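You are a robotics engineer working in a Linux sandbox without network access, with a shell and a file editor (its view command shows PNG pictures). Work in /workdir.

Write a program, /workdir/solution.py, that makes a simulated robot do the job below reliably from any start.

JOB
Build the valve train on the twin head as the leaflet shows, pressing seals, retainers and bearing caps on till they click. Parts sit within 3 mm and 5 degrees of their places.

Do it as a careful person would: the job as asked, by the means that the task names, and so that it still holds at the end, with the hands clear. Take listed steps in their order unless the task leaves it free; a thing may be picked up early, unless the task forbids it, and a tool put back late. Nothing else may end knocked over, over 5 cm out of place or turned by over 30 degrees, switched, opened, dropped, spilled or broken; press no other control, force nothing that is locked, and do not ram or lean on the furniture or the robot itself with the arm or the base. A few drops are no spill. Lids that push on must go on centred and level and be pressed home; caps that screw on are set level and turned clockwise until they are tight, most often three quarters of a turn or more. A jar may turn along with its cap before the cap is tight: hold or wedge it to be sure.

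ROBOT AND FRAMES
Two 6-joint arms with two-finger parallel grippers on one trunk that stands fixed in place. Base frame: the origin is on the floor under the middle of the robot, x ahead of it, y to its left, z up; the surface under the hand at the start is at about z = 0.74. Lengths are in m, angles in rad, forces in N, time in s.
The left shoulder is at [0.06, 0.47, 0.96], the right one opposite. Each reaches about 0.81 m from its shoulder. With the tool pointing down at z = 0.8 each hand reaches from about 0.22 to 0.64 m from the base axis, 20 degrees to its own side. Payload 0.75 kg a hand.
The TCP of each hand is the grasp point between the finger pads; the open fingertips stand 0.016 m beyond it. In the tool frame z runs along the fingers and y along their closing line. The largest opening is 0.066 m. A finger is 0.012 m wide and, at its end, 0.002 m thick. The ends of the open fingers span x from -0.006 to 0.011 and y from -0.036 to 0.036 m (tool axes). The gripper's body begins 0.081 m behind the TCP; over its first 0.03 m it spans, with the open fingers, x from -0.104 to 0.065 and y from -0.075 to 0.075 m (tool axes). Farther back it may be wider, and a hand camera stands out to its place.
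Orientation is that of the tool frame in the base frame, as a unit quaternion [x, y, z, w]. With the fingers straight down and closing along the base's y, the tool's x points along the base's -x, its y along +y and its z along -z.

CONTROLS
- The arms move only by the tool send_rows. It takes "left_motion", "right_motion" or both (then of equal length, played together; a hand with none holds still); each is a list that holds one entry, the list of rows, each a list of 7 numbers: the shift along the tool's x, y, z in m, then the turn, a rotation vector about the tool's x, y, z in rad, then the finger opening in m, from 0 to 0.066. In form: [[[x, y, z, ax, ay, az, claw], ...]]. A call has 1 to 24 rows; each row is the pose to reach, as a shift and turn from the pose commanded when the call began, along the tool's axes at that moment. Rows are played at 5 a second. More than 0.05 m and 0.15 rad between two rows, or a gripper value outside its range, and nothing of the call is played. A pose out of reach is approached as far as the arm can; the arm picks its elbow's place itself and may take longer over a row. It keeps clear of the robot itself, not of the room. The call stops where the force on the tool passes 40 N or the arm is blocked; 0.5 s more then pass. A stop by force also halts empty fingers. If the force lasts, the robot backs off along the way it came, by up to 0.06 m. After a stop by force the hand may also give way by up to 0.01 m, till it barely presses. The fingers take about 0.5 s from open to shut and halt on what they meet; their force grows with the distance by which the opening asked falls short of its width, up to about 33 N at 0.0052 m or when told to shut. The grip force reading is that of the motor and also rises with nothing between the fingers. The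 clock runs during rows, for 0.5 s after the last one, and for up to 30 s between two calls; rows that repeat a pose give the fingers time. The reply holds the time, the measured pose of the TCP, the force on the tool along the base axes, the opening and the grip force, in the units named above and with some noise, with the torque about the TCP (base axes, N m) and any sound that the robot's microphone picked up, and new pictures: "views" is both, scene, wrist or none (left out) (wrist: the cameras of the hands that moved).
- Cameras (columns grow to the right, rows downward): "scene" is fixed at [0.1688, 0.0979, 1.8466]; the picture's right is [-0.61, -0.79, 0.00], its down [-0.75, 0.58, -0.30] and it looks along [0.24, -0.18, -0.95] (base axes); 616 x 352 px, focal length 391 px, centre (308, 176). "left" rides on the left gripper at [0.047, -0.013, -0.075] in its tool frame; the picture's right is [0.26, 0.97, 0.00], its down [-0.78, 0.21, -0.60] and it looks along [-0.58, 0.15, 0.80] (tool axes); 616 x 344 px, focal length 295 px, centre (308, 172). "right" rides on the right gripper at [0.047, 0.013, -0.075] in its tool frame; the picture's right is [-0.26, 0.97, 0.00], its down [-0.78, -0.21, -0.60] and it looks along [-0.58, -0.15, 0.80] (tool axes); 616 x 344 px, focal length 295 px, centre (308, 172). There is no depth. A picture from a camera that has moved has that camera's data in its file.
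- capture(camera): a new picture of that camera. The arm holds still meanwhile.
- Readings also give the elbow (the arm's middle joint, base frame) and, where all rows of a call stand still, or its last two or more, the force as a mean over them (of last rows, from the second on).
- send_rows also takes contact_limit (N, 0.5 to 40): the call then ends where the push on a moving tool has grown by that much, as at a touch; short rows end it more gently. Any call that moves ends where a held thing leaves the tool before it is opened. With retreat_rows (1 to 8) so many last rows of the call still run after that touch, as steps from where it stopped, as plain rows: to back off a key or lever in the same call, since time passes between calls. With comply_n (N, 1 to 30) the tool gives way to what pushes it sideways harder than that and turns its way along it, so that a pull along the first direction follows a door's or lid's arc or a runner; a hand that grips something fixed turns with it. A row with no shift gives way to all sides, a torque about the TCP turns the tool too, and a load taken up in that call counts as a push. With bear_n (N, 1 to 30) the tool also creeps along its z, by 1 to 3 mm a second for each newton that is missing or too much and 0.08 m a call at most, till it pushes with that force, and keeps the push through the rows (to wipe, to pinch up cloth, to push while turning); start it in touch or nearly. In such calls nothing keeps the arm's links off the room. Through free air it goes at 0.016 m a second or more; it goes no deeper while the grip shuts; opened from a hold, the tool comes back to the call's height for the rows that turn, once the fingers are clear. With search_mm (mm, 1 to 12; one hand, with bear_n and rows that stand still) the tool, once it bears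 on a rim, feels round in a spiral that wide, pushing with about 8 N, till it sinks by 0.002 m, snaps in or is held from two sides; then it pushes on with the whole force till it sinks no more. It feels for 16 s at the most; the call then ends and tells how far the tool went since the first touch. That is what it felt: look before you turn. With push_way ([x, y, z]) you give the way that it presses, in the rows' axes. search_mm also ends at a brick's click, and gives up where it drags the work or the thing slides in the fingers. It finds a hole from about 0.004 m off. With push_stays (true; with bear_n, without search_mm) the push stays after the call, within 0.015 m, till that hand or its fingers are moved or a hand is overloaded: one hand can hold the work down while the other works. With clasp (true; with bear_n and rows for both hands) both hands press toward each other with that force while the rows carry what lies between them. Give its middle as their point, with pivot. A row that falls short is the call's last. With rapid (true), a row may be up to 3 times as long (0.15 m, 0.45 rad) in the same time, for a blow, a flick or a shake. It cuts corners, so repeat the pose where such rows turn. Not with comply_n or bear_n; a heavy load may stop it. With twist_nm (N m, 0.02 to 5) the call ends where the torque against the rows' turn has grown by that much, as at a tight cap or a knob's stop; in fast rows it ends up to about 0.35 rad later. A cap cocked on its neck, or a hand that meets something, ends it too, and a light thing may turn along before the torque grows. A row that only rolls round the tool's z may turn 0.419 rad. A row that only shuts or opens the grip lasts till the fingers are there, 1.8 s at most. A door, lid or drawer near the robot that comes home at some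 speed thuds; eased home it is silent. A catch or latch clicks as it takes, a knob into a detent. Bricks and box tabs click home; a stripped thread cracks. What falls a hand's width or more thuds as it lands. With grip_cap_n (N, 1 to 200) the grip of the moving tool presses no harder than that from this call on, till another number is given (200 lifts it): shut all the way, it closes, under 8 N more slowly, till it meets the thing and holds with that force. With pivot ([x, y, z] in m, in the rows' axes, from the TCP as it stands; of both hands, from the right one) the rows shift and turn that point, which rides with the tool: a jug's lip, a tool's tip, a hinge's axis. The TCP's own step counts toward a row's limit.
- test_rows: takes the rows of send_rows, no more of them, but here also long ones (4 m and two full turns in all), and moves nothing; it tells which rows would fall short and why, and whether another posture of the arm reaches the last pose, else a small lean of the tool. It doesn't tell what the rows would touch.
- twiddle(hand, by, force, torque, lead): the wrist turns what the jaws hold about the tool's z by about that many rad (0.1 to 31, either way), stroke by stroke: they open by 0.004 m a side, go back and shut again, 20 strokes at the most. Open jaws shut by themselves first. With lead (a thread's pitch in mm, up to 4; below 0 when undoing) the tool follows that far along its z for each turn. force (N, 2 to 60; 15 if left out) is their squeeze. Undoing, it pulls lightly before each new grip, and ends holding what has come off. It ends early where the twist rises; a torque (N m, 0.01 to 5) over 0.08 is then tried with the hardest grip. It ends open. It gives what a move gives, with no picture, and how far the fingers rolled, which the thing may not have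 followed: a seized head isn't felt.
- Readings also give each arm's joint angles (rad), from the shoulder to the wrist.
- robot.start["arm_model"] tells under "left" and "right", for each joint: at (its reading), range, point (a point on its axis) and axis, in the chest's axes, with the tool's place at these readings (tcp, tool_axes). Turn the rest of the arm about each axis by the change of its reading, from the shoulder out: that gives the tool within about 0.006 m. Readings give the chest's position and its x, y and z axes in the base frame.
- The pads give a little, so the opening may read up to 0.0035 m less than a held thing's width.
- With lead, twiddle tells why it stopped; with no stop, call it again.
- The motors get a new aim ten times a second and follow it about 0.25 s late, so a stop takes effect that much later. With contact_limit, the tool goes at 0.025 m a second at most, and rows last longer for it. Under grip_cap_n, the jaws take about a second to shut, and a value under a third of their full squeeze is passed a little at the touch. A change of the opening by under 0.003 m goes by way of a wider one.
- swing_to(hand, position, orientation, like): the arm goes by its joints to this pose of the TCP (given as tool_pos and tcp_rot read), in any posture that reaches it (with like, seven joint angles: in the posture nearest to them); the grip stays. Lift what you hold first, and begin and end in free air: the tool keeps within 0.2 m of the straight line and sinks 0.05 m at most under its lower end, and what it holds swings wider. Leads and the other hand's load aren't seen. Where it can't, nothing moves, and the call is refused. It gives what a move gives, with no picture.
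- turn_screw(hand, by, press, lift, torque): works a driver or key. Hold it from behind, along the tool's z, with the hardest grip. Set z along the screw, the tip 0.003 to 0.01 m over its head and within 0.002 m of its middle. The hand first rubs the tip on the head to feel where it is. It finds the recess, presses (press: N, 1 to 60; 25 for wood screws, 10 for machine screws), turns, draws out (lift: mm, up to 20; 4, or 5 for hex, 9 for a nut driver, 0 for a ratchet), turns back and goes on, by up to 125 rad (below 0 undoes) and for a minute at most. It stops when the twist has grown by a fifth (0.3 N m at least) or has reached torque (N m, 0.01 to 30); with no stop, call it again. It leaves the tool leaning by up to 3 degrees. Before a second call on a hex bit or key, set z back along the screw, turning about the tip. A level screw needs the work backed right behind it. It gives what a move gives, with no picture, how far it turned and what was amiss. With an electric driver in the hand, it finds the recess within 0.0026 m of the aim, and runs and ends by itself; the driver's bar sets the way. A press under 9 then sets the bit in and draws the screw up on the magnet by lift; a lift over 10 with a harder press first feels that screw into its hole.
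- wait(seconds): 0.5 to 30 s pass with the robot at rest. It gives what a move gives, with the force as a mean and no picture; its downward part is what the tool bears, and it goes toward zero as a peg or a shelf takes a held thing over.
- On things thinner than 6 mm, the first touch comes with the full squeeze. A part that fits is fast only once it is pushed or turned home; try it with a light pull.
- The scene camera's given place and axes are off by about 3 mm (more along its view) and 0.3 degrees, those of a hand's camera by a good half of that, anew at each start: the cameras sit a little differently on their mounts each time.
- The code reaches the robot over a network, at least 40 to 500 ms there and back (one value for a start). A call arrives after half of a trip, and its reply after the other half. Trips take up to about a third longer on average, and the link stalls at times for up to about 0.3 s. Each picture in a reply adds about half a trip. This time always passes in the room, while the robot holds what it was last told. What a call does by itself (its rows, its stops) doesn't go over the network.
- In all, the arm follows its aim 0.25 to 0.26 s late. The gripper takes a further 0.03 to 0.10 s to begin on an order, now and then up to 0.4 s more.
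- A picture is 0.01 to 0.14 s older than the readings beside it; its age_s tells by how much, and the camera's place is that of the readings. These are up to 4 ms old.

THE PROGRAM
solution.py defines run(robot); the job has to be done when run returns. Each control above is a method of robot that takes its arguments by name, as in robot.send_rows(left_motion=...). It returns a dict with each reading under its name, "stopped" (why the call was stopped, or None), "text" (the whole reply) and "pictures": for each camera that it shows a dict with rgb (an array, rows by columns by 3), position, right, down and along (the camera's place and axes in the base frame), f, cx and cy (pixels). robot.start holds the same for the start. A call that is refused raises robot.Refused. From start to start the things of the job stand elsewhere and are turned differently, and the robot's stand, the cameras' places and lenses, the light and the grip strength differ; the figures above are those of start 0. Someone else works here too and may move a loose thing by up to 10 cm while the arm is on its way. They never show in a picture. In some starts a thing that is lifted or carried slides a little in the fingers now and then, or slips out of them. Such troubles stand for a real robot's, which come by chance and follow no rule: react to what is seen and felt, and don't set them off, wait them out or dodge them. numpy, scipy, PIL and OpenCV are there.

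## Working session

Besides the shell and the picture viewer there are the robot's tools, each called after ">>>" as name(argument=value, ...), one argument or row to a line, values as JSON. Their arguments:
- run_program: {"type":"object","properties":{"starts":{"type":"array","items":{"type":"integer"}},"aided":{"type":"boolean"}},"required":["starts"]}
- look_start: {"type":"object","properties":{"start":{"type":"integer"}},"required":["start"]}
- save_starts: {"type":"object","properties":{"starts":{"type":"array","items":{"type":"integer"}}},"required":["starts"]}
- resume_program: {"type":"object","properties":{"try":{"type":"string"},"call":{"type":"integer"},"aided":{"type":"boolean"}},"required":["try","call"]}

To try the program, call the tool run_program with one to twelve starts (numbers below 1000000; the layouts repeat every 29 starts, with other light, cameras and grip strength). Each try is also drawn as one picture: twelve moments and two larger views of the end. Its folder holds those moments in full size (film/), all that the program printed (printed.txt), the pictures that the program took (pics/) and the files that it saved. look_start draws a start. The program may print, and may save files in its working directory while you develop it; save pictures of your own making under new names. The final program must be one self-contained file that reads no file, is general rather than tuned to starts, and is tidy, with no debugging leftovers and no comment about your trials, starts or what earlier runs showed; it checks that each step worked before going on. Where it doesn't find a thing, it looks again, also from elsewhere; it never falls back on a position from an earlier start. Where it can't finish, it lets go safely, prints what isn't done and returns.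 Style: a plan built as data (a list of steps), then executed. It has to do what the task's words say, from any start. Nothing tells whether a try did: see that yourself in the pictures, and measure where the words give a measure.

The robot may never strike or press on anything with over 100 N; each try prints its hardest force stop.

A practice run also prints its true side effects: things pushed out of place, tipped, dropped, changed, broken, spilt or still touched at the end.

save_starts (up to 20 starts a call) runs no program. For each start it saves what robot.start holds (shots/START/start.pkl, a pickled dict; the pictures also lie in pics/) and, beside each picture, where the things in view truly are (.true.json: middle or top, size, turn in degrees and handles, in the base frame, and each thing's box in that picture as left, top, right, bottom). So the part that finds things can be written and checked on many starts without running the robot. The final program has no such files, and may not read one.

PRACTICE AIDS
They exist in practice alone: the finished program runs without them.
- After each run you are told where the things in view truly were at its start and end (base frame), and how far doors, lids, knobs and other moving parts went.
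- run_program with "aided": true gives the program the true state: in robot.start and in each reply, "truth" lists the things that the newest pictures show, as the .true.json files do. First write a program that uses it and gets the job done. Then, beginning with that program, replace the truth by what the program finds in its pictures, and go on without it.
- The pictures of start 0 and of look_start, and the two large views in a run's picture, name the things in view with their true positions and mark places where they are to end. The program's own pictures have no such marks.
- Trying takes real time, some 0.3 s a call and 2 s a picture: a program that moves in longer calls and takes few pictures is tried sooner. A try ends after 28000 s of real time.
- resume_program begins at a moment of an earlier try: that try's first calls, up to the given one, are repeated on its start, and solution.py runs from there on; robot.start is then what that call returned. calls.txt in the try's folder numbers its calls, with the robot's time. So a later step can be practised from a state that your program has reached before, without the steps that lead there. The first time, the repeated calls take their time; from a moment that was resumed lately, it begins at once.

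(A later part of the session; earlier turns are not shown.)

```bash
cd /workdir && ls && wc -l src/*.py && cat mk.sh && ls dev runs | head -80
```

```text
dev
mk.sh
mkx.sh
old
pics
runs
shots
solution.py
src
start0
v
   108 src/a_base.py
   361 src/b_edges.py
    49 src/b_hand.py
   257 src/c_things.py
   235 src/d_arm.py
   293 src/e_space.py
    82 src/f_head.py
    90 src/g_world.py
   283 src/h_find.py
   193 src/i_place.py
   338 src/j_carry.py
    59 src/k_plan.py
  2348 total
#!/bin/sh
cd /workdir
if [ "$1" = final ]; then cat src/*.py | grep -v '^ *\(note\|mark\)(' > solution.py
else cat src/*.py dev/x3.py $1 > solution.py; echo 'run=spied(run)' >> solution.py; fi
python -c "import solution"; date
dev:
an1.py
an2.py
an3.py
an4.py
an5.py
an6.py
an7.py
an8.py
an9.py
ba0.py
body.txt
crop.py
ed.py
err0.py
exp1.py
exp2.py
exp3.py
exp4.py
exp5.py
exp6.py
finger.py
finger2.py
finger3.py
fric.py
fric2.py
geo.py
headobs.pkl
jq.py
jq2.py
jq3.py
kin.py
layouts.py
lf.py
m_body.py
m_head.py
m_head2.py
m_housing.py
m_seal.py
m_small.py
m_spring.py
m_spring2.py
mk_view.py
mont.py
nt.sh
pic.py
st.py
survey.py
survey2.py
sv.py
t1.py
t10.py
t2.py
t3.py
t4.py
t5.py
t6.py
t7.py
t8.py
t9.py
t_leaf.py
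t_p2.py
t_ph.py
t_ph2.py
t_plan.py
t_seek.py
tr.py
x2.py
x3.py
xlib.py
zoom.py

runs:
003_start3
004_start0
005_start0
006_start11
006_start23
006_start6
006_start9
```

```bash
cd /workdir && cat src/i_place.py
```

```text
# ---------------------------------------------------------------- getting about, and looking

# Places of the left tool (x, y, z, azimuth, tilt) from which its camera covers its half of the table.
SURVEY = ((0.50, 0.30, 0.95, -15, -25), (0.50, 0.40, 0.95, 30, -12), (0.45, 0.55, 0.95, -105, -25),
          (0.58, 0.45, 1.00, -90, -33), (0.25, 0.55, 0.95, -105, -25), (0.25, 0.45, 1.00, -75, -37),
          (0.25, 0.25, 1.00, -105, -25), (0.40, 0.25, 0.98, -75, 0), (0.50, 0.20, 0.98, -90, 0),
          (0.45, 0.20, 0.98, -120, -12), (0.50, 0.20, 0.98, -135, -12))
# How those places change from one survey to the next.
VARIANTS = ((0, 0, 0, 0, 0), (-0.02, 0.03, 0, 20, 6), (0, 0.02, 0, -20, 6), (-0.03, 0.05, 0.02, 35, 12))
PARKED = (0.40, 0.52, 1.0, 8, 0)
# Above everything that lies loose.
HEADROOM = TABLE + 65 * MM
# The kinds in the order in which they are looked for: the large and the coloured ones first.
SOUGHT = (HOUSING, CAMSHAFT, SPRING, SEAL, RETAINER, CAP, TAPPET)
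SURE = 0.35


def mirrored(arm, x, y, z, azimuth, tilt):
    side = 1 if arm.hand == "left" else -1
    return Pose((x, side * y, z), leaning(side * azimuth * DEG, tilt * DEG))


def lifted(arm, q, height):
    """The posture q with the tool raised to at least that height, and drawn in if the arm needs that."""
    pose, shoulder, raised = arm.pose_at(q), SHOULDERS[arm.hand], q.copy()
    if pose.p[2] < height:
        wrist = pose.p + (height - pose.p[2]) * EZ - WRIST * pose.r[:, 2] - shoulder
        wrist[:2] *= min(math.sqrt(max(0.59 ** 2 - wrist[2] ** 2, 0.1)) / norm(wrist[:2]), 1)
        raised[1:3] = within_limits(arm, Pose(shoulder + wrist + WRIST * pose.r[:, 2], pose.r))[1:3]
        raised[4] = min(q[4] + (q - raised)[1:3].sum() * math.cos(q[3]), HIGHEST[4])
    return raised


def within_limits(arm, pose):
    return np.clip(arm.joints_for(pose), LOWEST, HIGHEST)


class Workplace:
    """The arms, and what they know of the table."""

    def __init__(self, robot):
        self.arms = [Arm(robot, hand) for hand in HANDS]
        self.world = World()
        self.surveys = 0

    def travel(self, arm, goal, load=None, without=None, look=False):
        """Goes to the goal by the lowest way that clears everything. load: points of what is held."""
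        arm.anchor()
        bodies, end = self.world.obstacles(without), within_limits(arm, goal)
        points = both_fingers(max(arm.claw, arm.gap))[::3]
        points = points if load is None else np.vstack([points, load])
        ways = []
        for height in np.r_[0, np.arange(0.84, 1.07, 0.035)]:
            corners = [arm.q, lifted(arm, arm.q, height), lifted(arm, end, height), end]
            path = [q for a, b in zip(corners, corners[1:]) if norm(b - a) > 1e-3 for q in arm.sweep(a, b)] or [end]
            fine = [arm.q] + [a + (b - a) * s for a, b in zip([arm.q] + path, path) for s in (0.34, 0.67, 1)]
            tools = [arm.pose_at(q) for q in fine]
            moved = np.array([tool(points) for tool in tools])
            room = np.minimum(np.minimum(clearance(moved, 0, bodies), body_room(arm, tools, bodies)),
                              moved[..., 2].min(1) - HEADROOM + 22 * MM)
            away = [np.linalg.norm(moved[:, 0, :2] - moved[i, 0, :2], axis=1) for i in (0, -1)]
            needed = np.minimum(np.minimum(room[0] + away[0] / 4, room[-1] + away[1] / 4) - 3 * MM, 22 * MM)
            ways.append((min((room - needed).min(), 0) - height / 100, path))
            if (room >= needed).all():
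                break
        path = max(ways, key=lambda way: way[0])[1]
        note("travel", arm.hand, height, len(path), (room - needed).min() / MM)
        if arm.run(path, rest=int(look), look=look):
            raise Mishap("the arm was stopped on its way")

    def park(self, but=None):
        for arm in self.arms:
            if arm is not but and norm(arm.pose.p - mirrored(arm, *PARKED).p) > 0.05:
                self.travel(arm, mirrored(arm, *PARKED))

    def stand_clear(self):
        for _ in range(3):
            with suppress(Mishap):
                return self.park()

    def both_to(self, place, look=False):
        for arm in self.arms:
            arm.anchor()
        paths = {arm: arm.sweep(arm.q, within_limits(arm, mirrored(arm, *place))) for arm in self.arms}
        play_together({arm: arm.aims_for(path) for arm, path in paths.items()}, 1, look)

    def survey(self):
        """Both hands look over the whole table, each time from other places."""
        if self.world.head:
            self.park()
        views = []
        for place in np.add(SURVEY, VARIANTS[self.surveys % len(VARIANTS)]):
            self.both_to(place, look=True)
            views += [arm.look() for arm in self.arms]
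        self.both_to(PARKED)
        self.surveys += 1
        return views

    def get_bearings(self):
        """Finds the head, learns from it how the arms err, and finds all that lies about."""
        world, views, sightings = self.world, [], []
        while min(sum(s.arm is arm for s in sightings) for arm in self.arms) < 2:
            if self.surveys == len(VARIANTS):
                raise Mishap("the head is not to be seen")
            for view in self.survey():
                views.append(view)
                fit = find_head(view)
                sightings += [Sighting(view, fit)] if fit.share > 0.5 and fit.count > 150 else []
        head = calibrate(self.arms, sightings)
        for view in views:
            view.pose = view.arm.pose_at(view.q) @ view.arm.mount
        world.head = labelled(head, views)
        note("head", len(sightings), world.head.p / MM, world.head.yaw / DEG)
        world.keep_out += find_leaflet(views, world)
        world.fixtures += [(BOARD.shape, level(*b.pose.p[:2], TABLE, b.pose.yaw)) for b in find(BOARD, views, world, 1)]
        self.take_stock(views)
        cradled = [part for part in world.loose(CAMSHAFT) if part.pose.p[2] > TABLE + 23 * MM]
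        for rest in cradled or find(REST, views, world, 1):
            world.fixtures.append((REST.shape, level(*rest.pose.p[:2], TABLE, rest.pose.yaw)))

    def take_stock(self, views):
        """Finds anew all parts that are not yet seated."""
        world = self.world
        world.parts = []
        for kind in SOUGHT:
            count = len(world.free_seats(kind))
            world.parts += find(kind, views, world, count) if count else []
            note("stock", kind.name, *[brief(part) for part in world.loose(kind)])

    def look_around(self, spot):
        """Close views of a spot, one after the other, from sides that differ as much as they can."""
        bodies, options = self.world.obstacles(), []
        for arm, tilt in itertools.product(self.arms, (-25, -5, 15)):
            sight = arm.mount((0, 0, 0.24))
            tools = [Pose(spot - r @ sight, r) for r in (leaning(heading, tilt * DEG) for heading in HEADINGS)]
            tools = [over_table(tool, OPEN, HEADROOM) for tool in tools]
            costs = reach_costs(arm, tools, OPEN, bodies, 0) + crowding(finger_room(tools, OPEN, bodies), 15 * MM, 30 * MM)
            costs += [0.03 * tilt + 5 * hidden(spot[None], tool(arm.mount.p), bodies, -15 * MM)[0] for tool in tools]
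            options += [(cost, arm, tool) for cost, tool in zip(costs, tools) if cost < NO_WAY]
        used = []
        for _ in range(3 if options else 0):
            _, arm, tool = min(options, key=lambda o: o[0] + sum(3 * math.cos(o[2].yaw - yaw) for yaw in used))
            used.append(tool.yaw)
            self.park(but=arm)
            self.travel(arm, tool, look=True)
            yield arm.look()

    def spot(self, part, views, reach):
        """The part as the views show it, where it was or within reach of there."""
        seen = identify(part.kind, views, self.world, [(part.pose, 0.7 + 5 * (part.lean > 4 * DEG), 0.95)], part)
        area = part.middle[:2] + np.outer((-1, 1), (1, 1)) * (reach + part.kind.size.max() / 2)
        seen = likeliest([seen] + find(part.kind, views, self.world, 1, area, part))
        note("spot", brief(part), "->", brief(seen))
        mark(views[-1], part.kind, seen.pose)
        return seen

    def check_seated(self, part, seat, views=()):
        """Books a part as seated if these views, or others from elsewhere, show it so. Returns whether they do."""
        spot = (self.world.head @ seat)(part.kind.middle)
        seated = any(shows_seated(view, self.world, part.kind, seat) for view in itertools.chain(views, self.look_around(spot)))
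        if seated:
            self.world.book_seated(part, seat)
        return seated

    def check_lodged(self, kind):
        """Books those parts without a catch that have come to lie rightly in a seat."""
        for part in self.world.loose(kind):
            seat = self.world.seat_under(part)
            if seat and not kind.click:
                self.check_seated(part, seat)

    def seek(self, part):
        """Looks from several sides for a part that is not where it was, and forgets it if it doesn't show."""
        views = []
        for view in self.look_around(part.middle):
            views.append(view)
            seen = self.spot(part, views, 0.13)
            if seen.score > (0.55 if len(views) == 1 else SURE):
                part.pose, part.score = seen.pose, seen.score
                return
        self.world.phantoms.append((part.kind, part.middle))
        self.world.parts.remove(part)

    def look_closer(self, kind):
        for part in self.world.loose(kind):
            self.seek(part)

    def look_everywhere(self, kind):
        """Takes stock anew, mistrusting what has been taken for this kind so far."""
        self.world.phantoms += [(kind, part.middle) for part in self.world.loose(kind)]
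        self.take_stock(self.survey())
```

```bash
cd /workdir && cat src/h_find.py
```

```text
# ---------------------------------------------------------------- finding loose things

WHOLE_TABLE = ((0.16, -0.68), (0.80, 0.68))
BACK_OF_TABLE = ((0.50, -0.60), (1.0, 0.45))
OWN_COLOURS = (rubber, coil, black)


class Overview:
    """Views laid together as seen from above: a thing's colour, and the run of edges, at the height of its rim."""

    def __init__(self, looks, views, world, area, highest):
        self.looks, self.cell = looks, max(looks.size.max() / 95, 1.4 * MM)
        x, y = np.meshgrid(*(np.arange(low, high, self.cell) for low, high in zip(*area)), indexing="ij")
        floor = world.floor(x, y)
        self.free = (floor <= highest) & (top_at(x, y, world.keep_out) == TABLE)
        self.points = np.dstack([x, y, np.where(self.free, floor, TABLE) + looks.rim + (looks is CAMSHAFT) * 23 * MM])
        sums = np.zeros(x.shape + (4,), np.float32)
        for view in views:
            coarse = self.points[2::5, 2::5]
            seen = view.shows(coarse, 0) & (np.linalg.norm(coarse - view.pose.p, axis=2) < 0.5)
            seen[seen] = ~hidden(coarse[seen], view.pose.p, [(HEAD, world.head)], -2 * MM)
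            if seen.sum() > 3:
                window = tuple(slice(5 * index.min(), 5 * index.max() + 5) for index in np.nonzero(seen))
                mask = np.pad(seen, (0, 1)).repeat(5, 0).repeat(5, 1)[:len(x), :x.shape[1]]
                sums[window] += self.evidence(view, self.points[window], mask[window])
        sums /= sums[..., 3:] + 0.01
        self.colour, self.edges = sums[..., 0], cv2.GaussianBlur(sums[..., 1:3], (0, 0), 1.0)

    def evidence(self, view, points, mask):
        """Weighted layers: colour, the two parts of the edges' doubled angle, and the weight itself."""
        pixels, distance = view.project(points), np.linalg.norm(points - view.pose.p, axis=2)
        scale = view.f / np.median(distance[mask])
        image = view.sample(pixels, self.looks.edges, scale).reshape(mask.shape + (-1,))
        gy, gx = (cv2.Scharr(image, cv2.CV_32F, dx, 1 - dx).reshape(image.shape) / 32 for dx in (1, 0))
        strength = (gx * gx + gy * gy).mean(2) + 9
        layers = [view.sample(pixels, self.looks.colour, scale), (gx * gx - gy * gy).mean(2) / strength,
                  (2 * gx * gy).mean(2) / strength, np.ones(mask.shape)]
        return np.dstack(layers) * (mask * view.open_at(pixels) * (0.3 / distance) ** 4)[..., None]

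    def outline_match(self, heading):
        """How well the edges follow the thing's rim if it stands at each cell."""
        points, tangents = self.looks.shape.outline(9 * EZ)
        keep = (abs(points[:, 2] - self.looks.rim) < 1.5 * MM + (self.looks is CAMSHAFT) * 6 * MM) & (abs(tangents[:, 2]) < 0.7)
        cells = np.rint(points[keep] @ about_z(heading).T / self.cell).astype(int)[:, :2]
        doubled = 2 * (np.arctan2(tangents[keep, 1], tangents[keep, 0]) + heading)
        half, match = abs(cells).max(), 0
        for layer, part in enumerate((np.cos(doubled), np.sin(doubled))):
            kernel = np.zeros((2 * half + 1,) * 2, np.float32)
            np.add.at(kernel, tuple((cells + half).T), -part / len(cells))
            match = match + cv2.filter2D(self.edges[..., layer], -1, kernel, borderType=cv2.BORDER_CONSTANT)
        return match

    def colour_match(self, heading):
        """How well the colour has the thing's pattern if it stands at each cell."""
        reach = self.looks.size[:2] / 2 + abs(self.looks.middle[:2]) + 6 * MM
        steps = np.arange(-int(norm(reach) / self.cell), int(norm(reach) / self.cell) + 1) * self.cell
        points = np.dstack(np.meshgrid(steps, steps, -0.03, indexing="ij")) @ about_z(heading)
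        near = (abs(points[..., :2]) < reach).all(2)
        own, other = (shape.front(points[near], 9 * EZ) for shape in self.looks.skin)
        kernel = np.zeros(near.shape, np.float32)
        kernel[near] = np.where(own > other, 1 / (own > other).sum(), -1 / (own <= other).sum())
        return cv2.filter2D(self.colour, -1, kernel, borderType=cv2.BORDER_CONSTANT)

    def peaks(self, response, least, count):
        response, found = response * self.free, []
        while len(found) < count and response.max() > least:
            i, j = np.unravel_index(response.argmax(), response.shape)
            found.append((i, j))
            cv2.circle(response, (int(j), int(i)), int(min(0.7 * self.looks.size[1], 0.03) / self.cell), -1, -1)
        return found

    def seeds(self, count):
        """The likeliest places of the thing, each with its heading."""
        looks = self.looks
        if looks.round:
            blur = looks.size[0] / 4 / self.cell
            colour = cv2.GaussianBlur(self.colour, (0, 0), blur)
            rims = [] if looks is SPRING else self.peaks(self.outline_match(0) * (0.15 + ramp(colour, 0, 0.4)), 0.1, count)
            spots = self.peaks(colour - cv2.GaussianBlur(self.colour, (0, 0), 2.5 * blur), 0.07, count)
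            return [(self.points[a], 0) for a in rims + [a for a in spots if all(math.dist(a, b) > 1.3 * blur for b in rims)]]
        best, headings = np.zeros(self.colour.shape), np.zeros(self.colour.shape)
        for heading in np.arange(0, 2 * math.pi / len(looks.spins), 3.5 * self.cell / looks.size.max()):
            match = self.outline_match(heading) + self.colour_match(heading)
            headings[match > best] = heading
            best = np.maximum(best, match)
        return [(self.points[cell], headings[cell]) for cell in self.peaks(best, 0.25, count)]


def corners_of(looks, steps=2):
    return np.array(list(itertools.product(*np.linspace(*looks.shape.bounds, steps).T)))


def likeness(looks, view, pose):
    """How well the view has the thing's colour where the pose puts it, and the shift that would suit better."""
    middle = pose(looks.middle)
    scale, outline = view.scale(middle), view.project(pose(corners_of(looks)))
    low, high = np.clip([outline.min(0) - 2 * MM * scale, outline.max(0) + 2 * MM * scale], 0, view.rgb.shape[1::-1])
    pixels = np.dstack(np.meshgrid(*np.linspace(low, high, 60 if looks.large else 26).T))
    seen = view.sample(pixels, looks.colour, scale)
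    shown = view.open_at(pixels)
    pixels, seen = pixels[shown], seen[shown]
    behind = pose.inv(view.pose.p + view.ray(pixels) * (view.f / scale + norm(looks.size)))
    own, other = (shape.front(behind, pose.inv(view.pose.p)) for shape in looks.skin)
    expected = own > other
    if expected.sum() < 4 or seen.sum() < 1:
        return 0.0, np.zeros(3)
    stray = seen[~expected].sum() if looks.colour in OWN_COLOURS else 0
    shift = np.diff(view.at_height([pixels[expected].mean(0), seen @ pixels / seen.sum()], middle[2]), axis=0)[0]
    return seen[expected].sum() / (expected.sum() + stray), shift


def fit_thing(looks, view, guess, prior, reaches, blockers=(), pivot=None):
    """Fits a thing's edges, turning it about its middle or another point of its own."""
    pivot = Pose(looks.middle if pivot is None else pivot)
    fit = fit_edges(view, [(looks.shape, pivot.inv)], guess @ pivot, prior, reaches, blockers, looks.edges)
    fit.pose = fit.pose @ pivot.inv
    return fit


def reaches_for(view, pose, distance):
    """Ever narrower searches (px) for edges that may be so far off."""
    first = np.clip(distance * view.scale(pose.p), 2, 14)
    return np.rint(np.geomspace(first, 2, 2 + int(first > 5) + int(first > 9))).astype(int)


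def best_fit(fits):
    """The fit that explains most; the first one unless another is clearly better."""
    return max(fits, key=lambda fit: fit.share + 0.04 * (fit is fits[0]))


def fit_closely(kind, view, guesses, prior, distance, blockers=(), pivot=None):
    """The best fit to a close view that starts from one of the guesses, turning about the part's middle or a pivot."""
    def best(looks, starts):
        return best_fit([fit_thing(looks, view, start, prior, reaches_for(view, start, distance), blockers,
                                   None if pivot is None else start.inv(pivot)) for start in starts])

    fit = best(kind, guesses)
    if kind.alike:
        fit = best(kind.detail, [fit.pose @ other for other in kind.alike])
    fit.pose = Part(kind, fit.pose).like(guesses[0])
    return fit


def fit_head(view, world, guess, seat, distance, blockers):
    """Where the head stands in a close view of a seat, by its edges and those of what sits firmly on it."""
    loose = (SPRING.shape, CAMSHAFT.shape)
    shapes = [(shape, seat.inv @ pose) for shape, pose in world.assembly() if shape not in loose]
    blockers = blockers + [(shape, guess @ pose) for shape, pose in world.assembly() if shape in loose]
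    starts = [guess @ seat @ Pose(shift) for shift in around(distance, EX, EY)]
    fit = best_fit([fit_edges(view, shapes, start, spread(1.5, 0.4), reaches_for(view, start, distance), blockers)
                    for start in starts])
    note("head", fit.share, fit.count, fit.pose.step_from(starts[0]) / U6)
    mark(view, shapes, fit.pose, blockers)
    return fit.pose @ seat.inv if fit.share > 0.3 else guess


def around(distance, *axes):
    """No shift and, if a single fit can't be trusted to reach so far, shifts each way along the axes."""
    return [np.zeros(3)] + [side * distance * axis for axis in axes for side in (1, -1) if distance > 3 * MM]


def shows_seated(view, world, kind, seat):
    """Whether a close view shows a part of this kind right down in the seat."""
    head = fit_head(view, world, world.head, seat, 4 * MM, [(kind.shape, world.head @ seat)])
    guesses = [(head @ seat).shifted(height * MM * EZ) for height in (0, 6, 12)]
    blockers = [(shape, head @ pose) for shape, pose in world.assembly()]
    fit = fit_closely(kind, view, guesses, spread(1, 2, 1, 2), 3 * MM, blockers)
    ends = np.outer((-0.45, 0.45), kind.size * (EX if kind.large else EZ)) + kind.middle
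    off = fit.pose(ends) - guesses[0](ends)
    note("confirm", fit.share, fit.count, likeness(kind, view, fit.pose)[0], off / MM)
    mark(view, kind, fit.pose, blockers)
    return fit.share > 0.33 and fit.count > 25 and abs(off).max() < 4 * MM


def merit(view, looks, pose, blockers):
    """How much of a thing a view shows, and how finely."""
    points = pose(looks.middle + 0.8 * (corners_of(looks, 3) - looks.middle))
    shown = view.shows(points, 3)
    shown[shown] = ~hidden(points[shown], view.pose.p, blockers, -3 * MM)
    return shown.mean() ** 3 / norm(pose.p - view.pose.p) if shown.mean() > 0.45 else 0


def postures(looks, world, spot, heading):
    """Ways in which a thing may rest near a spot: its pose, how far (degrees) it may be tilted further, how usual it is."""
    x, y = spot[:2]
    floor = float(world.floor(x, y))
    if looks is CAMSHAFT:
        return [(Pose((x, y, TABLE + z * MM), about_z(heading + flip) @ about_y(lean * DEG)), 1, 1)
                for z, lean in ((30, 0), (16, -3)) for flip in (0, math.pi)]
    ways = [(resting(looks, x, y, heading, 0, floor), 0.7, 1)]
    if looks.large:
        return ways
    floors = world.floor(x + 0.65 * looks.size[0] * np.cos(HEADINGS), y + 0.65 * looks.size[0] * np.sin(HEADINGS))
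    if np.ptp(floors) > 3 * MM and looks.round:
        downhill = np.angle(np.exp(1j * HEADINGS[floors < floors.mean()]).sum())
        leans = (18, 36, 65, -65) if looks is SPRING else (18, 36)
        ways += [(resting(looks, x, y, downhill, lean * DEG, floors.min()), 6, 0.95) for lean in leans]
    usual = 1 if looks in (SEAL, SPRING) else 0.9 if looks in world.dropped else 0.6
    headings = HEADINGS[:8] if looks is SPRING else HEADINGS[::2] if looks.round else (heading, heading + math.pi)
    ways += [(resting(looks, x, y, way, math.pi / 2, floor), 3, usual) for way in headings if usual > 0.6]
    return ways + [(resting(looks, x, y, heading, math.pi, floor), 0.7, usual)] * (looks is not SPRING)


def credit(looks, view, fit):
    """How surely a fit shows the thing. Bare metal mirrors the mat and looks like much else: its whole outline must show."""
    colour = likeness(looks, view, fit.pose)[0]
    edges = fit.evenness if looks in (RETAINER, TAPPET, CAP) else fit.share * (1.25 if looks in (SEAL, CAMSHAFT) else 1)
    return edges * min(colour / 0.7 if looks.colour is metal else colour, 1) ** 0.5 * min(fit.count / 12, 1)


def try_posture(looks, views, pose, play, blockers):
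    """Fits a posture to each view by itself, the best view last. Returns how well it fits, and the pose."""
    score = total = 0
    for view, weight in views[::-1]:
        fitted = pose
        for _ in range(2 * (looks.round and looks.colour in OWN_COLOURS)):
            fitted = fitted.shifted(np.clip(likeness(looks, view, fitted)[1], -5 * MM, 5 * MM))
        prior = spread(4, play, 3 if looks.large else 12, 0.8 + play / 5)
        fit = fit_thing(looks, view, fitted, prior, reaches_for(view, pose, max(looks.size) ** 0.5 / 45), blockers)
        score += weight * credit(looks, view, fit)
        total += weight
    return score / total, fit.pose


def likeliest(parts):
    return max(parts, key=lambda part: part.score)


def identify(looks, views, world, ways, without=None):
    """The thing in the likeliest of some postures at one spot, with a score from 0 to 1."""
    first = ways[0][0]
    spot = first(looks.middle)
    blockers = [body for body in world.bodies(without) if body[0].distance(body[1].inv(spot[None]))[0] < 0.08]
    views = sorted(((view, merit(view, looks, first, blockers)) for view in views), key=lambda pair: -pair[1])
    views = [pair for pair in views[:2] if pair[1] > 0.4 * views[0][1]]
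    if not views:
        return Part(looks, first, 0)
    tried = []
    for pose, play, usual in ways:
        score, pose = try_posture(looks, views, pose, play, blockers)
        tried.append(Part(looks, pose, score * usual))
        if tried[0].score > 0.8:
            break
    best = likeliest(tried)
    if looks.round and 0.2 < best.score < 0.8:
        score, pose = try_posture(looks, views, best.pose, 12, blockers)
        best = likeliest([best, Part(looks, pose, score * 0.8 * ways[tried.index(best)][2])])
    best.score *= 0.6 ** sum(kind is looks and norm(place - best.middle) < 0.012 for kind, place in world.phantoms)
    if not looks.large and world.floor(*best.middle[:2]) > TABLE + 8 * MM:
        best.score *= 0.8
    if looks is SPRING and best.lean > math.pi / 2:
        best.pose = best.pose @ END_FOR_END
    return best


def collides(part, bodies):
    """Whether a part would stand in one of the bodies."""
    core = part.pose(part.kind.middle + 0.45 * (corners_of(part.kind, 3) - part.kind.middle))
    return any((shape.distance(pose.inv(core)) < -1.5 * MM).mean() > 0.15 for shape, pose in bodies)


def find_leaflet(views, world):
    """The room that the leaflet takes up, if it shows."""
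    seeds = Overview(LEAFLET, views, world, BACK_OF_TABLE, TABLE + 8 * MM).seeds(1)
    return [(LEAFLET.shape, level(x, y, TABLE, wrap(2 * heading) / 2)) for (x, y, _), heading in seeds]


def find(looks, views, world, count, area=WHOLE_TABLE, without=None):
    """Up to so many things of one kind that the views show and the world doesn't know, the likeliest first."""
    fallen = looks in world.dropped
    seeds = Overview(looks, views, world, area, TABLE + (0.2 if fallen else 8 * MM)).seeds(2 * count + 4)
    spots = [postures(looks, world, *seed) for seed in seeds]
    for seat in world.free_seats(looks) if fallen else ():
        if (area[0] < (world.head @ seat).p[:2]).all() and ((world.head @ seat).p[:2] < area[1]).all():
            spots.append([((world.head @ seat).shifted(height * MM * EZ), 3, 0.9) for height in (0, 6, 12, 18)])
    found, bodies = [], world.obstacles(without)
    for part in sorted((identify(looks, views, world, ways, without) for ways in spots), key=lambda part: -part.score):
        others = [(looks.shape, other.pose) for other in found]
        if part.score > 0.15 and not collides(part, others + bodies * (world.seat_under(part) is None)):
            found.append(part)
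    return found[:count]
```

```bash
cd /workdir && cat src/j_carry.py src/k_plan.py
```

```text
# ---------------------------------------------------------------- carrying one part

def in_axes(weight, r):
    """A weight matrix given in the axes r, in base axes."""
    both = np.kron(np.eye(2), r)
    return both @ weight @ both.T


def tilt_of(tool):
    return -math.asin(tool.r[2, 0])


class Carry:
    """One move in the doing: takes the part, then seats it or sets it down."""

    STEP = 4.5 * MM

    def __init__(self, place, move):
        self.place, self.world, self.move = place, place.world, move
        self.arm, self.part, self.grip, self.kind = move.arm, move.part, move.grip, move.part.kind
        self.head = self.world.head
        self.held = None
        turns = (0.4, 0.4, 0.15) if self.kind.large else (1, 1, 2 if self.kind.round else 0.6)
        self.slack = np.r_[SLACK[:3], np.array(turns) * DEG]

    def do(self):
        self.place.park(but=self.arm)
        if not self.approach():
            return
        try:
            self.take()
            if self.move.seat:
                self.seat()
            else:
                self.set_down(self.move.target)
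        except Mishap:
            self.withdraw()
            raise
        if self.move.seat:
            self.confirm()

    # ---- picking up

    @property
    def grasp(self):
        return self.grip.grasp(self.part.pose)

    def approach(self):
        """Looks at the part from close above. Returns whether the move still suits the way it lies."""
        arm, part, source = self.arm, self.part, self.move.source
        part.pose, arm.claw = source, OPEN
        hover = (self.grasp @ Pose((8 * MM, 0, -45 * MM))).shifted((0.08 if self.kind.large else 0.02) * EZ)
        self.place.travel(arm, hover, look=True)
        seen = self.place.spot(part, [arm.look()], 0.02)
        if seen.score < SURE:
            raise Astray("it is not where it was seen")
        part.pose, part.score = seen.like(source), seen.score
        change = part.pose.step_from(source)
        note("change", change / U6)
        if norm(change[:3]) > 15 * MM or norm(change[3:]) > 15 * DEG:
            return False
        for other in self.world.parts:
            if other is not part and norm(other.middle - part.middle) < 0.07 and norm(change[:2]) < 6 * MM:
                other.pose = other.pose.shifted(change[:3] * (1, 1, 0))
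        return finger_room([self.grasp], self.grip.opening, self.world.obstacles(without=part))[0] > -2 * MM

    def take(self):
        arm, part, kind, grip = self.arm, self.part, self.kind, self.grip
        top = part.pose(corners_of(kind))[:, 2].max()
        rise = np.clip(top + 4 * MM - self.grasp(lowest_tip(self.grasp))[2], 8 * MM, 22 * MM)
        arm.claw = grip.opening
        arm.run(arm.straight(self.grasp.shifted(rise * EZ)), rest=1, look=True)
        view, play = arm.look(), 0.7 + 3 * (part.lean > 4 * DEG)
        fit = fit_closely(kind, view, [part.pose], spread(2, play, 2, 0.8), 3 * MM, self.world.bodies(without=part))
        note("mouth", fit.share, fit.count, likeness(kind, view, fit.pose)[0], fit.pose.step_from(part.pose) / U6)
        mark(view, kind, fit.pose)
        if fit.share < 0.25:
            raise Astray("it has gone from between the fingers")
        part.pose = fit.pose
        goal = self.grasp
        arm.run(arm.straight(goal.shifted(2.5 * MM * EZ), step=8 * MM))
        if arm.settle(goal, PAD) > 3 * MM:
            self.fail_grip("the fingers met something on their way down")
        note("at", arm.miss(goal, PAD) / MM, arm.force)
        arm.grip(0)
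        note("shut", arm.gap / MM, arm.miss(goal, PAD) / MM)
        if not self.gripping:
            self.fail_grip("the fingers did not close on it")
        held, pad = arm.pose.inv @ part.pose, grip.tool(PAD)
        across = held.r @ about_z(grip.azimuth) @ EY
        self.held = held.nudged(np.r_[0, -held(pad)[1], 0, turn_of(turn_between(across, EY))], held(pad))
        self.rise()

    def fail_grip(self, why):
        self.world.failed_grips.append(self.grasp)
        raise Astray(why)

    @property
    def gripping(self):
        return self.arm.claw == 0 and abs(self.arm.gap - self.grip.width + 1 * MM) < 3 * MM

    def check_grip(self):
        if not self.gripping:
            raise Astray("it has slipped out of the fingers")

    @property
    def load(self):
        return self.held(corners_of(self.kind, 3))

    def rise(self):
        """Goes straight up till the fingers, and what they hold, are clear of what stands below."""
        arm = self.arm
        points = arm.pose(self.load if self.held and self.gripping else lowest_tip(arm.pose)[None])
        tops = [pose(np.array(shape.bounds))[:, 2].max() for shape, pose in self.world.bodies(without=self.part)
                if shape.distance(pose.inv(points)).min() < 0.03]
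        tops += [] if self.held else [self.part.pose(corners_of(self.kind))[:, 2].max() - 10 * MM]
        height = max(max(tops, default=0) + 15 * MM, HEADROOM) - points[:, 2].min()
        arm.run(arm.straight(arm.pose.shifted(max(height, 10 * MM) * EZ), step=15 * MM))

    def carry_to(self, tool):
        self.check_grip()
        try:
            self.place.travel(self.arm, tool, self.load, self.part, look=True)
        finally:
            self.check_grip()

    def withdraw(self):
        """After a mishap: puts back what is still held, and takes the open hand out of the way."""
        arm = self.arm
        for _ in range(2):
            if self.held and self.gripping:
                with suppress(Mishap):
                    self.rise()
                    return self.set_down(self.move.source)
        if self.held:
            self.world.dropped.add(self.kind)
            x, y, _ = (arm.pose @ self.held)(self.kind.middle)
            self.part.pose = resting(self.kind, x, y, (arm.pose @ self.held).yaw, 0, float(self.world.floor(x, y)))
        self.held = None
        arm.grip(max(self.grip.parting, arm.gap + 4 * MM))
        self.rise()
        arm.grip(OPEN)

    # ---- putting down

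    def sight_part(self, view, distance):
        """Sees how the part sits in the fingers, where it may have slid or turned."""
        tool = self.arm.pose
        sigma = np.r_[np.array([3, 0.5, 3]) * MM, np.array([1, 6, 1]) * DEG]
        prior, guess = in_axes(np.diag(sigma ** -2.0), tool.r), tool @ self.held
        slips = [np.r_[shift, 0, 0, 0] for shift in around(1.5 * distance, tool.r[:, 0], tool.r[:, 2])]
        slips += [np.r_[0, 0, 0, angle * DEG * tool.r[:, 1]] for angle in (-5, 5, -11, 11, -19, 19, -28, 28)]
        guesses = [guess.nudged(slip, tool(PAD)) for slip in slips]
        fit = fit_closely(self.kind, view, guesses, prior, distance, pivot=tool(PAD))
        note("hold", fit.share, fit.count, (tool.inv @ fit.pose @ guess.inv @ tool @ Pose(PAD)).step_from(Pose(PAD)) / U6)
        mark(view, self.kind, fit.pose)
        if fit.share > 0.25:
            self.held = tool.inv @ fit.pose
        return fit.share > 0.25

    def tool_to_rest(self, target):
        """The tool's pose that brings the part down at the target, turned rightly if the arm can do that."""
        tool = target @ self.held.inv
        if strain(self.arm, tool) == NO_WAY or not -48 * DEG < tilt_of(tool) < 55 * DEG:
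            tool = target @ self.grip.tool
            tool = tool.shifted((target(corners_of(self.kind))[:, 2].min() - tool(self.load)[:, 2].min()) * EZ)
        return over_table(tool, self.grip.opening)

    def set_down(self, target):
        arm, kind = self.arm, self.kind
        self.carry_to(self.tool_to_rest(target).shifted(0.06 * EZ))
        self.sight_part(arm.look(), 4 * MM)
        goal = self.tool_to_rest(target)
        arm.run(arm.straight(goal.shifted(6 * MM * EZ)))
        self.check_grip()
        arm.run(arm.straight(goal.shifted(-2 * MM * EZ), step=3 * MM))
        note("set", -arm.miss(goal, PAD) / MM, arm.force)
        self.part.pose = target
        if not kind.large:
            lean = round(self.part.lean / (math.pi / 2)) * math.pi / 2
            heading = math.atan2(target.r[1, 2], target.r[0, 2]) if lean == math.pi / 2 else target.yaw
            x, y, _ = self.part.middle
            self.part.pose = resting(kind, x, y, heading, lean, float(self.world.floor(x, y)))
        self.let_go(self.grip.opening)
        self.rise()

    def let_go(self, opening):
        self.arm.ease()
        self.held = None
        self.arm.grip(opening)

    # ---- seating

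    @property
    def target(self):
        """Where the part belongs, by the latest sight of the head."""
        return self.head @ self.world.head.inv @ self.move.target

    def tool_for(self, height):
        return (self.target @ self.held.inv).shifted(height * EZ)

    @property
    def height(self):
        return (self.arm.pose @ self.held).p[2] - self.target.p[2]

    @property
    def offside(self):
        """How far the part's foot is beside its seat, at whichever end is worse."""
        half = np.zeros(3) if self.kind.round else 0.4 * self.kind.size * (1, 1, 0)
        return np.linalg.norm(self.arm.miss(self.tool_for(0), self.held([half, -half]))[:, :2], axis=1).max()

    @property
    def lowest(self):
        """The height down to which the fingers can take the part."""
        tool = self.tool_for(0)
        return max(self.kind.floor + 0.5 * MM - tool(lowest_tip(tool))[2] + self.target.p[2], -1.5 * MM)

    @property
    def is_in(self):
        return self.height < self.kind.home or (self.kind.click and self.arm.clicked)

    def sight(self, distance):
        """Sees the part in the fingers, and where the head stands as this arm, in this posture, reckons."""
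        arm, view = self.arm, self.arm.look()
        self.check_grip()
        if not self.sight_part(view, distance):
            raise Mishap("it is not clear how it sits in the fingers")
        self.head = fit_head(view, self.world, self.head, self.move.seat, distance, [(self.kind.shape, arm.pose @ self.held)])
        tool = self.tool_for(max(self.lowest, 0))
        if (not -12 * DEG < tilt_of(tool) < max(self.grip.tilt, 25 * DEG) + 10 * DEG or strain(arm, tool) == NO_WAY
                or self.lowest > self.kind.home - 1 * MM):
            raise Mishap("it has shifted too far in the fingers")

    def centre(self, height):
        """Brings the part's foot exactly over its seat, sinking no lower than the height."""
        for _ in range(4):
            note("centre", self.height / MM, -self.arm.miss(self.tool_for(0), self.held.p)[:2] / MM, self.offside / MM)
            if self.offside > 0.6 * MM:
                self.arm.steer(self.tool_for(max(self.height - 0.5 * MM, height)), self.held.p, self.slack * (1, 1, 2, 1, 1, 1))

    def lower(self, end):
        """Lowers the part step by step to a height over its seat, or till something holds it up or turns it aside."""
        arm, stalls, unloaded = self.arm, 0, math.inf
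        while self.height > end + 0.8 * MM and stalls < 2 and not (self.kind.click and arm.clicked):
            before, step = self.height, min(self.height - end, self.STEP)
            stopped = arm.steer(self.tool_for(before - step), self.held.p, self.slack)
            note("lower", (before - step) / MM, -arm.miss(self.tool_for(0), self.held.p) / MM, arm.force)
            self.check_grip()
            stalls = stalls + 1 if before - self.height < 0.4 * step else 0
            unloaded = min(unloaded, max(arm.force[2], 2))
            if stopped or arm.force[2] > unloaded + 9 or self.offside > 5 * MM:
                break

    def feel_round(self, width):
        """Lets the arm feel for the fit. Returns whether the part sank, and takes the seat to be where it did."""
        arm, before = self.arm, self.height
        arm.play([], rest=4, bear_n=8, search_mm=width, push_way=(arm.pose.r.T @ -EZ).tolist())
        note("felt", -arm.miss(self.tool_for(0), self.held.p) / MM, arm.force)
        self.check_grip()
        sank = before - self.height > 1.8 * MM and self.offside < (width + 3) * MM
        if sank:
            self.held = arm.pose.inv @ self.target.shifted(self.height * EZ)
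        return sank

    def insert(self, width):
        """From above the seat: takes aim and goes down as far as the fingers can. Returns whether the part is in."""
        arm, kind = self.arm, self.kind
        self.sight(4 * MM)
        arm.run(arm.straight(self.tool_for(kind.entry + 8 * MM)), rest=1, look=True)
        self.sight(2 * MM)
        if kind.entry - kind.gate > 5 * MM:
            self.centre(kind.entry + 3 * MM)
            self.lower(kind.gate + 7 * MM)
            if self.height > kind.gate + 10 * MM:
                return False
            self.sight(2 * MM)
        self.centre(kind.gate + 3 * MM)
        self.lower(self.lowest)
        for _ in range(2):
            if self.is_in or self.offside > 5 * MM or not self.feel_round(width):
                break
            self.lower(self.lowest)
        return self.is_in and self.offside < 5 * MM

    def press(self, point):
        """Presses harder bit by bit till the part clicks."""
        arm = self.arm
        for _ in range(7):
            if arm.clicked or arm.force[2] > 26 or arm.push(point, 2.5 * MM):
                break
            note("press", arm.pose(point)[2] / MM - self.target.p[2] / MM, arm.force)

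    def press_on_top(self):
        """Presses a part that has been let go with the fingertips on its top."""
        arm, top = self.arm, self.target(self.kind.shape.bounds[1] * EZ)
        tip = lowest_tip(arm.pose)
        touch = arm.pose.shifted(top - arm.pose(tip))
        arm.run(arm.straight(arm.pose.shifted((top[2] + 14 * MM - arm.pose(tip)[2]) * EZ)))
        arm.claw = min(0.55 * self.grip.width, 16 * MM)
        arm.run(arm.straight(touch.shifted(11 * MM * EZ)), rest=2)
        for height in (7, 3, -1):
            arm.steer(touch.shifted(height * MM * EZ), tip)
        self.press(tip)
        arm.ease()
        arm.run(arm.straight(arm.pose.shifted(6 * MM * EZ)))

    def seat(self):
        arm, kind = self.arm, self.kind
        for width in (3, 4):
            self.carry_to(self.tool_for(kind.entry + 22 * MM))
            arm.clicked = False
            if self.insert(width):
                break
            arm.ease()
            self.rise()
        else:
            self.world.failed_grips.append(self.tool_for(0))
            raise Mishap("it does not go into its seat")
        if kind.click and self.lowest <= 0:
            self.press(self.held.p)
        self.part.pose = self.target
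        self.let_go(self.grip.parting)
        for _ in range(2):
            if kind.click and not arm.clicked:
                self.press_on_top()
        self.rise()

    def confirm(self):
        """Books the part as seated if it has clicked and not come off since or, if it has no catch, shows in its seat."""
        arm, kind, seat = self.arm, self.kind, self.move.seat
        arm.claw = OPEN
        if kind.click and arm.clicked:
            self.world.book_seated(self.part, seat)
        elif kind.click or not self.place.check_seated(self.part, seat, [] if kind.large else [arm.look(anew=True)]):
            self.world.dropped.add(kind)
            raise Astray("it is not home in its seat")


# ---------------------------------------------------------------- the plan

Step = namedtuple("Step", "kind words")
PLAN = [Step(SEAL, "press the four stem seals on, green side up, till they click"),
        Step(SPRING, "set the four valve springs over the stems"),
        Step(RETAINER, "press the four spring retainers on till they click"),
        Step(HOUSING, "set the cam housing on its dowels"),
        Step(TAPPET, "put the four tappets in, closed side up"),
        Step(CAMSHAFT, "lay the camshaft in, its sprocket at the label's end"),
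        Step(CAP, "press the two bearing caps on till they click")]


def install(place, kind):
    """Fills all seats of a kind, looking again and trying again where need be."""
    world, searches = place.world, [place.look_closer, place.look_everywhere] * len(VARIANTS)
    for _ in range(20 + 6 * len(kind.seats)):
        if not world.free_seats(kind):
            return
        try:
            move = Planner(place.arms, world).next_move(kind) if world.loose(kind) else None
            if move:
                note("==", move.part.kind.name, move.arm.hand, "cost", move.cost, "tilt", move.grip.tilt / DEG, brief(move.part), "to", move.seat.p / MM if move.seat else move.target.p * 100)
                carry_out(place, move)
            elif searches:
                searches.pop(0)(kind)
                place.check_lodged(kind)
            else:
                break
        except Mishap as mishap:
            print(f"{kind.name}: {mishap}")
            note("MISHAP", mishap)
    if world.free_seats(kind):
        raise Mishap(f"{len(world.free_seats(kind))} of {len(kind.seats)} seats for a {kind.name} are still empty")


def carry_out(place, move):
    try:
        Carry(place, move).do()
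    except Astray as mishap:
        print(f"{move.part.kind.name}: {mishap}")
        note("ASTRAY", mishap)
        place.seek(move.part)
        place.check_lodged(move.part.kind)


def run(robot):
    place, steps = Workplace(robot), list(PLAN)
    try:
        place.get_bearings()
        while steps:
            install(place, steps[0].kind)
            print("Done:", steps.pop(0).words)
    except Mishap as mishap:
        print("Giving up:", mishap)
        for step in steps:
            print("Not done:", step.words)
    place.stand_clear()
```

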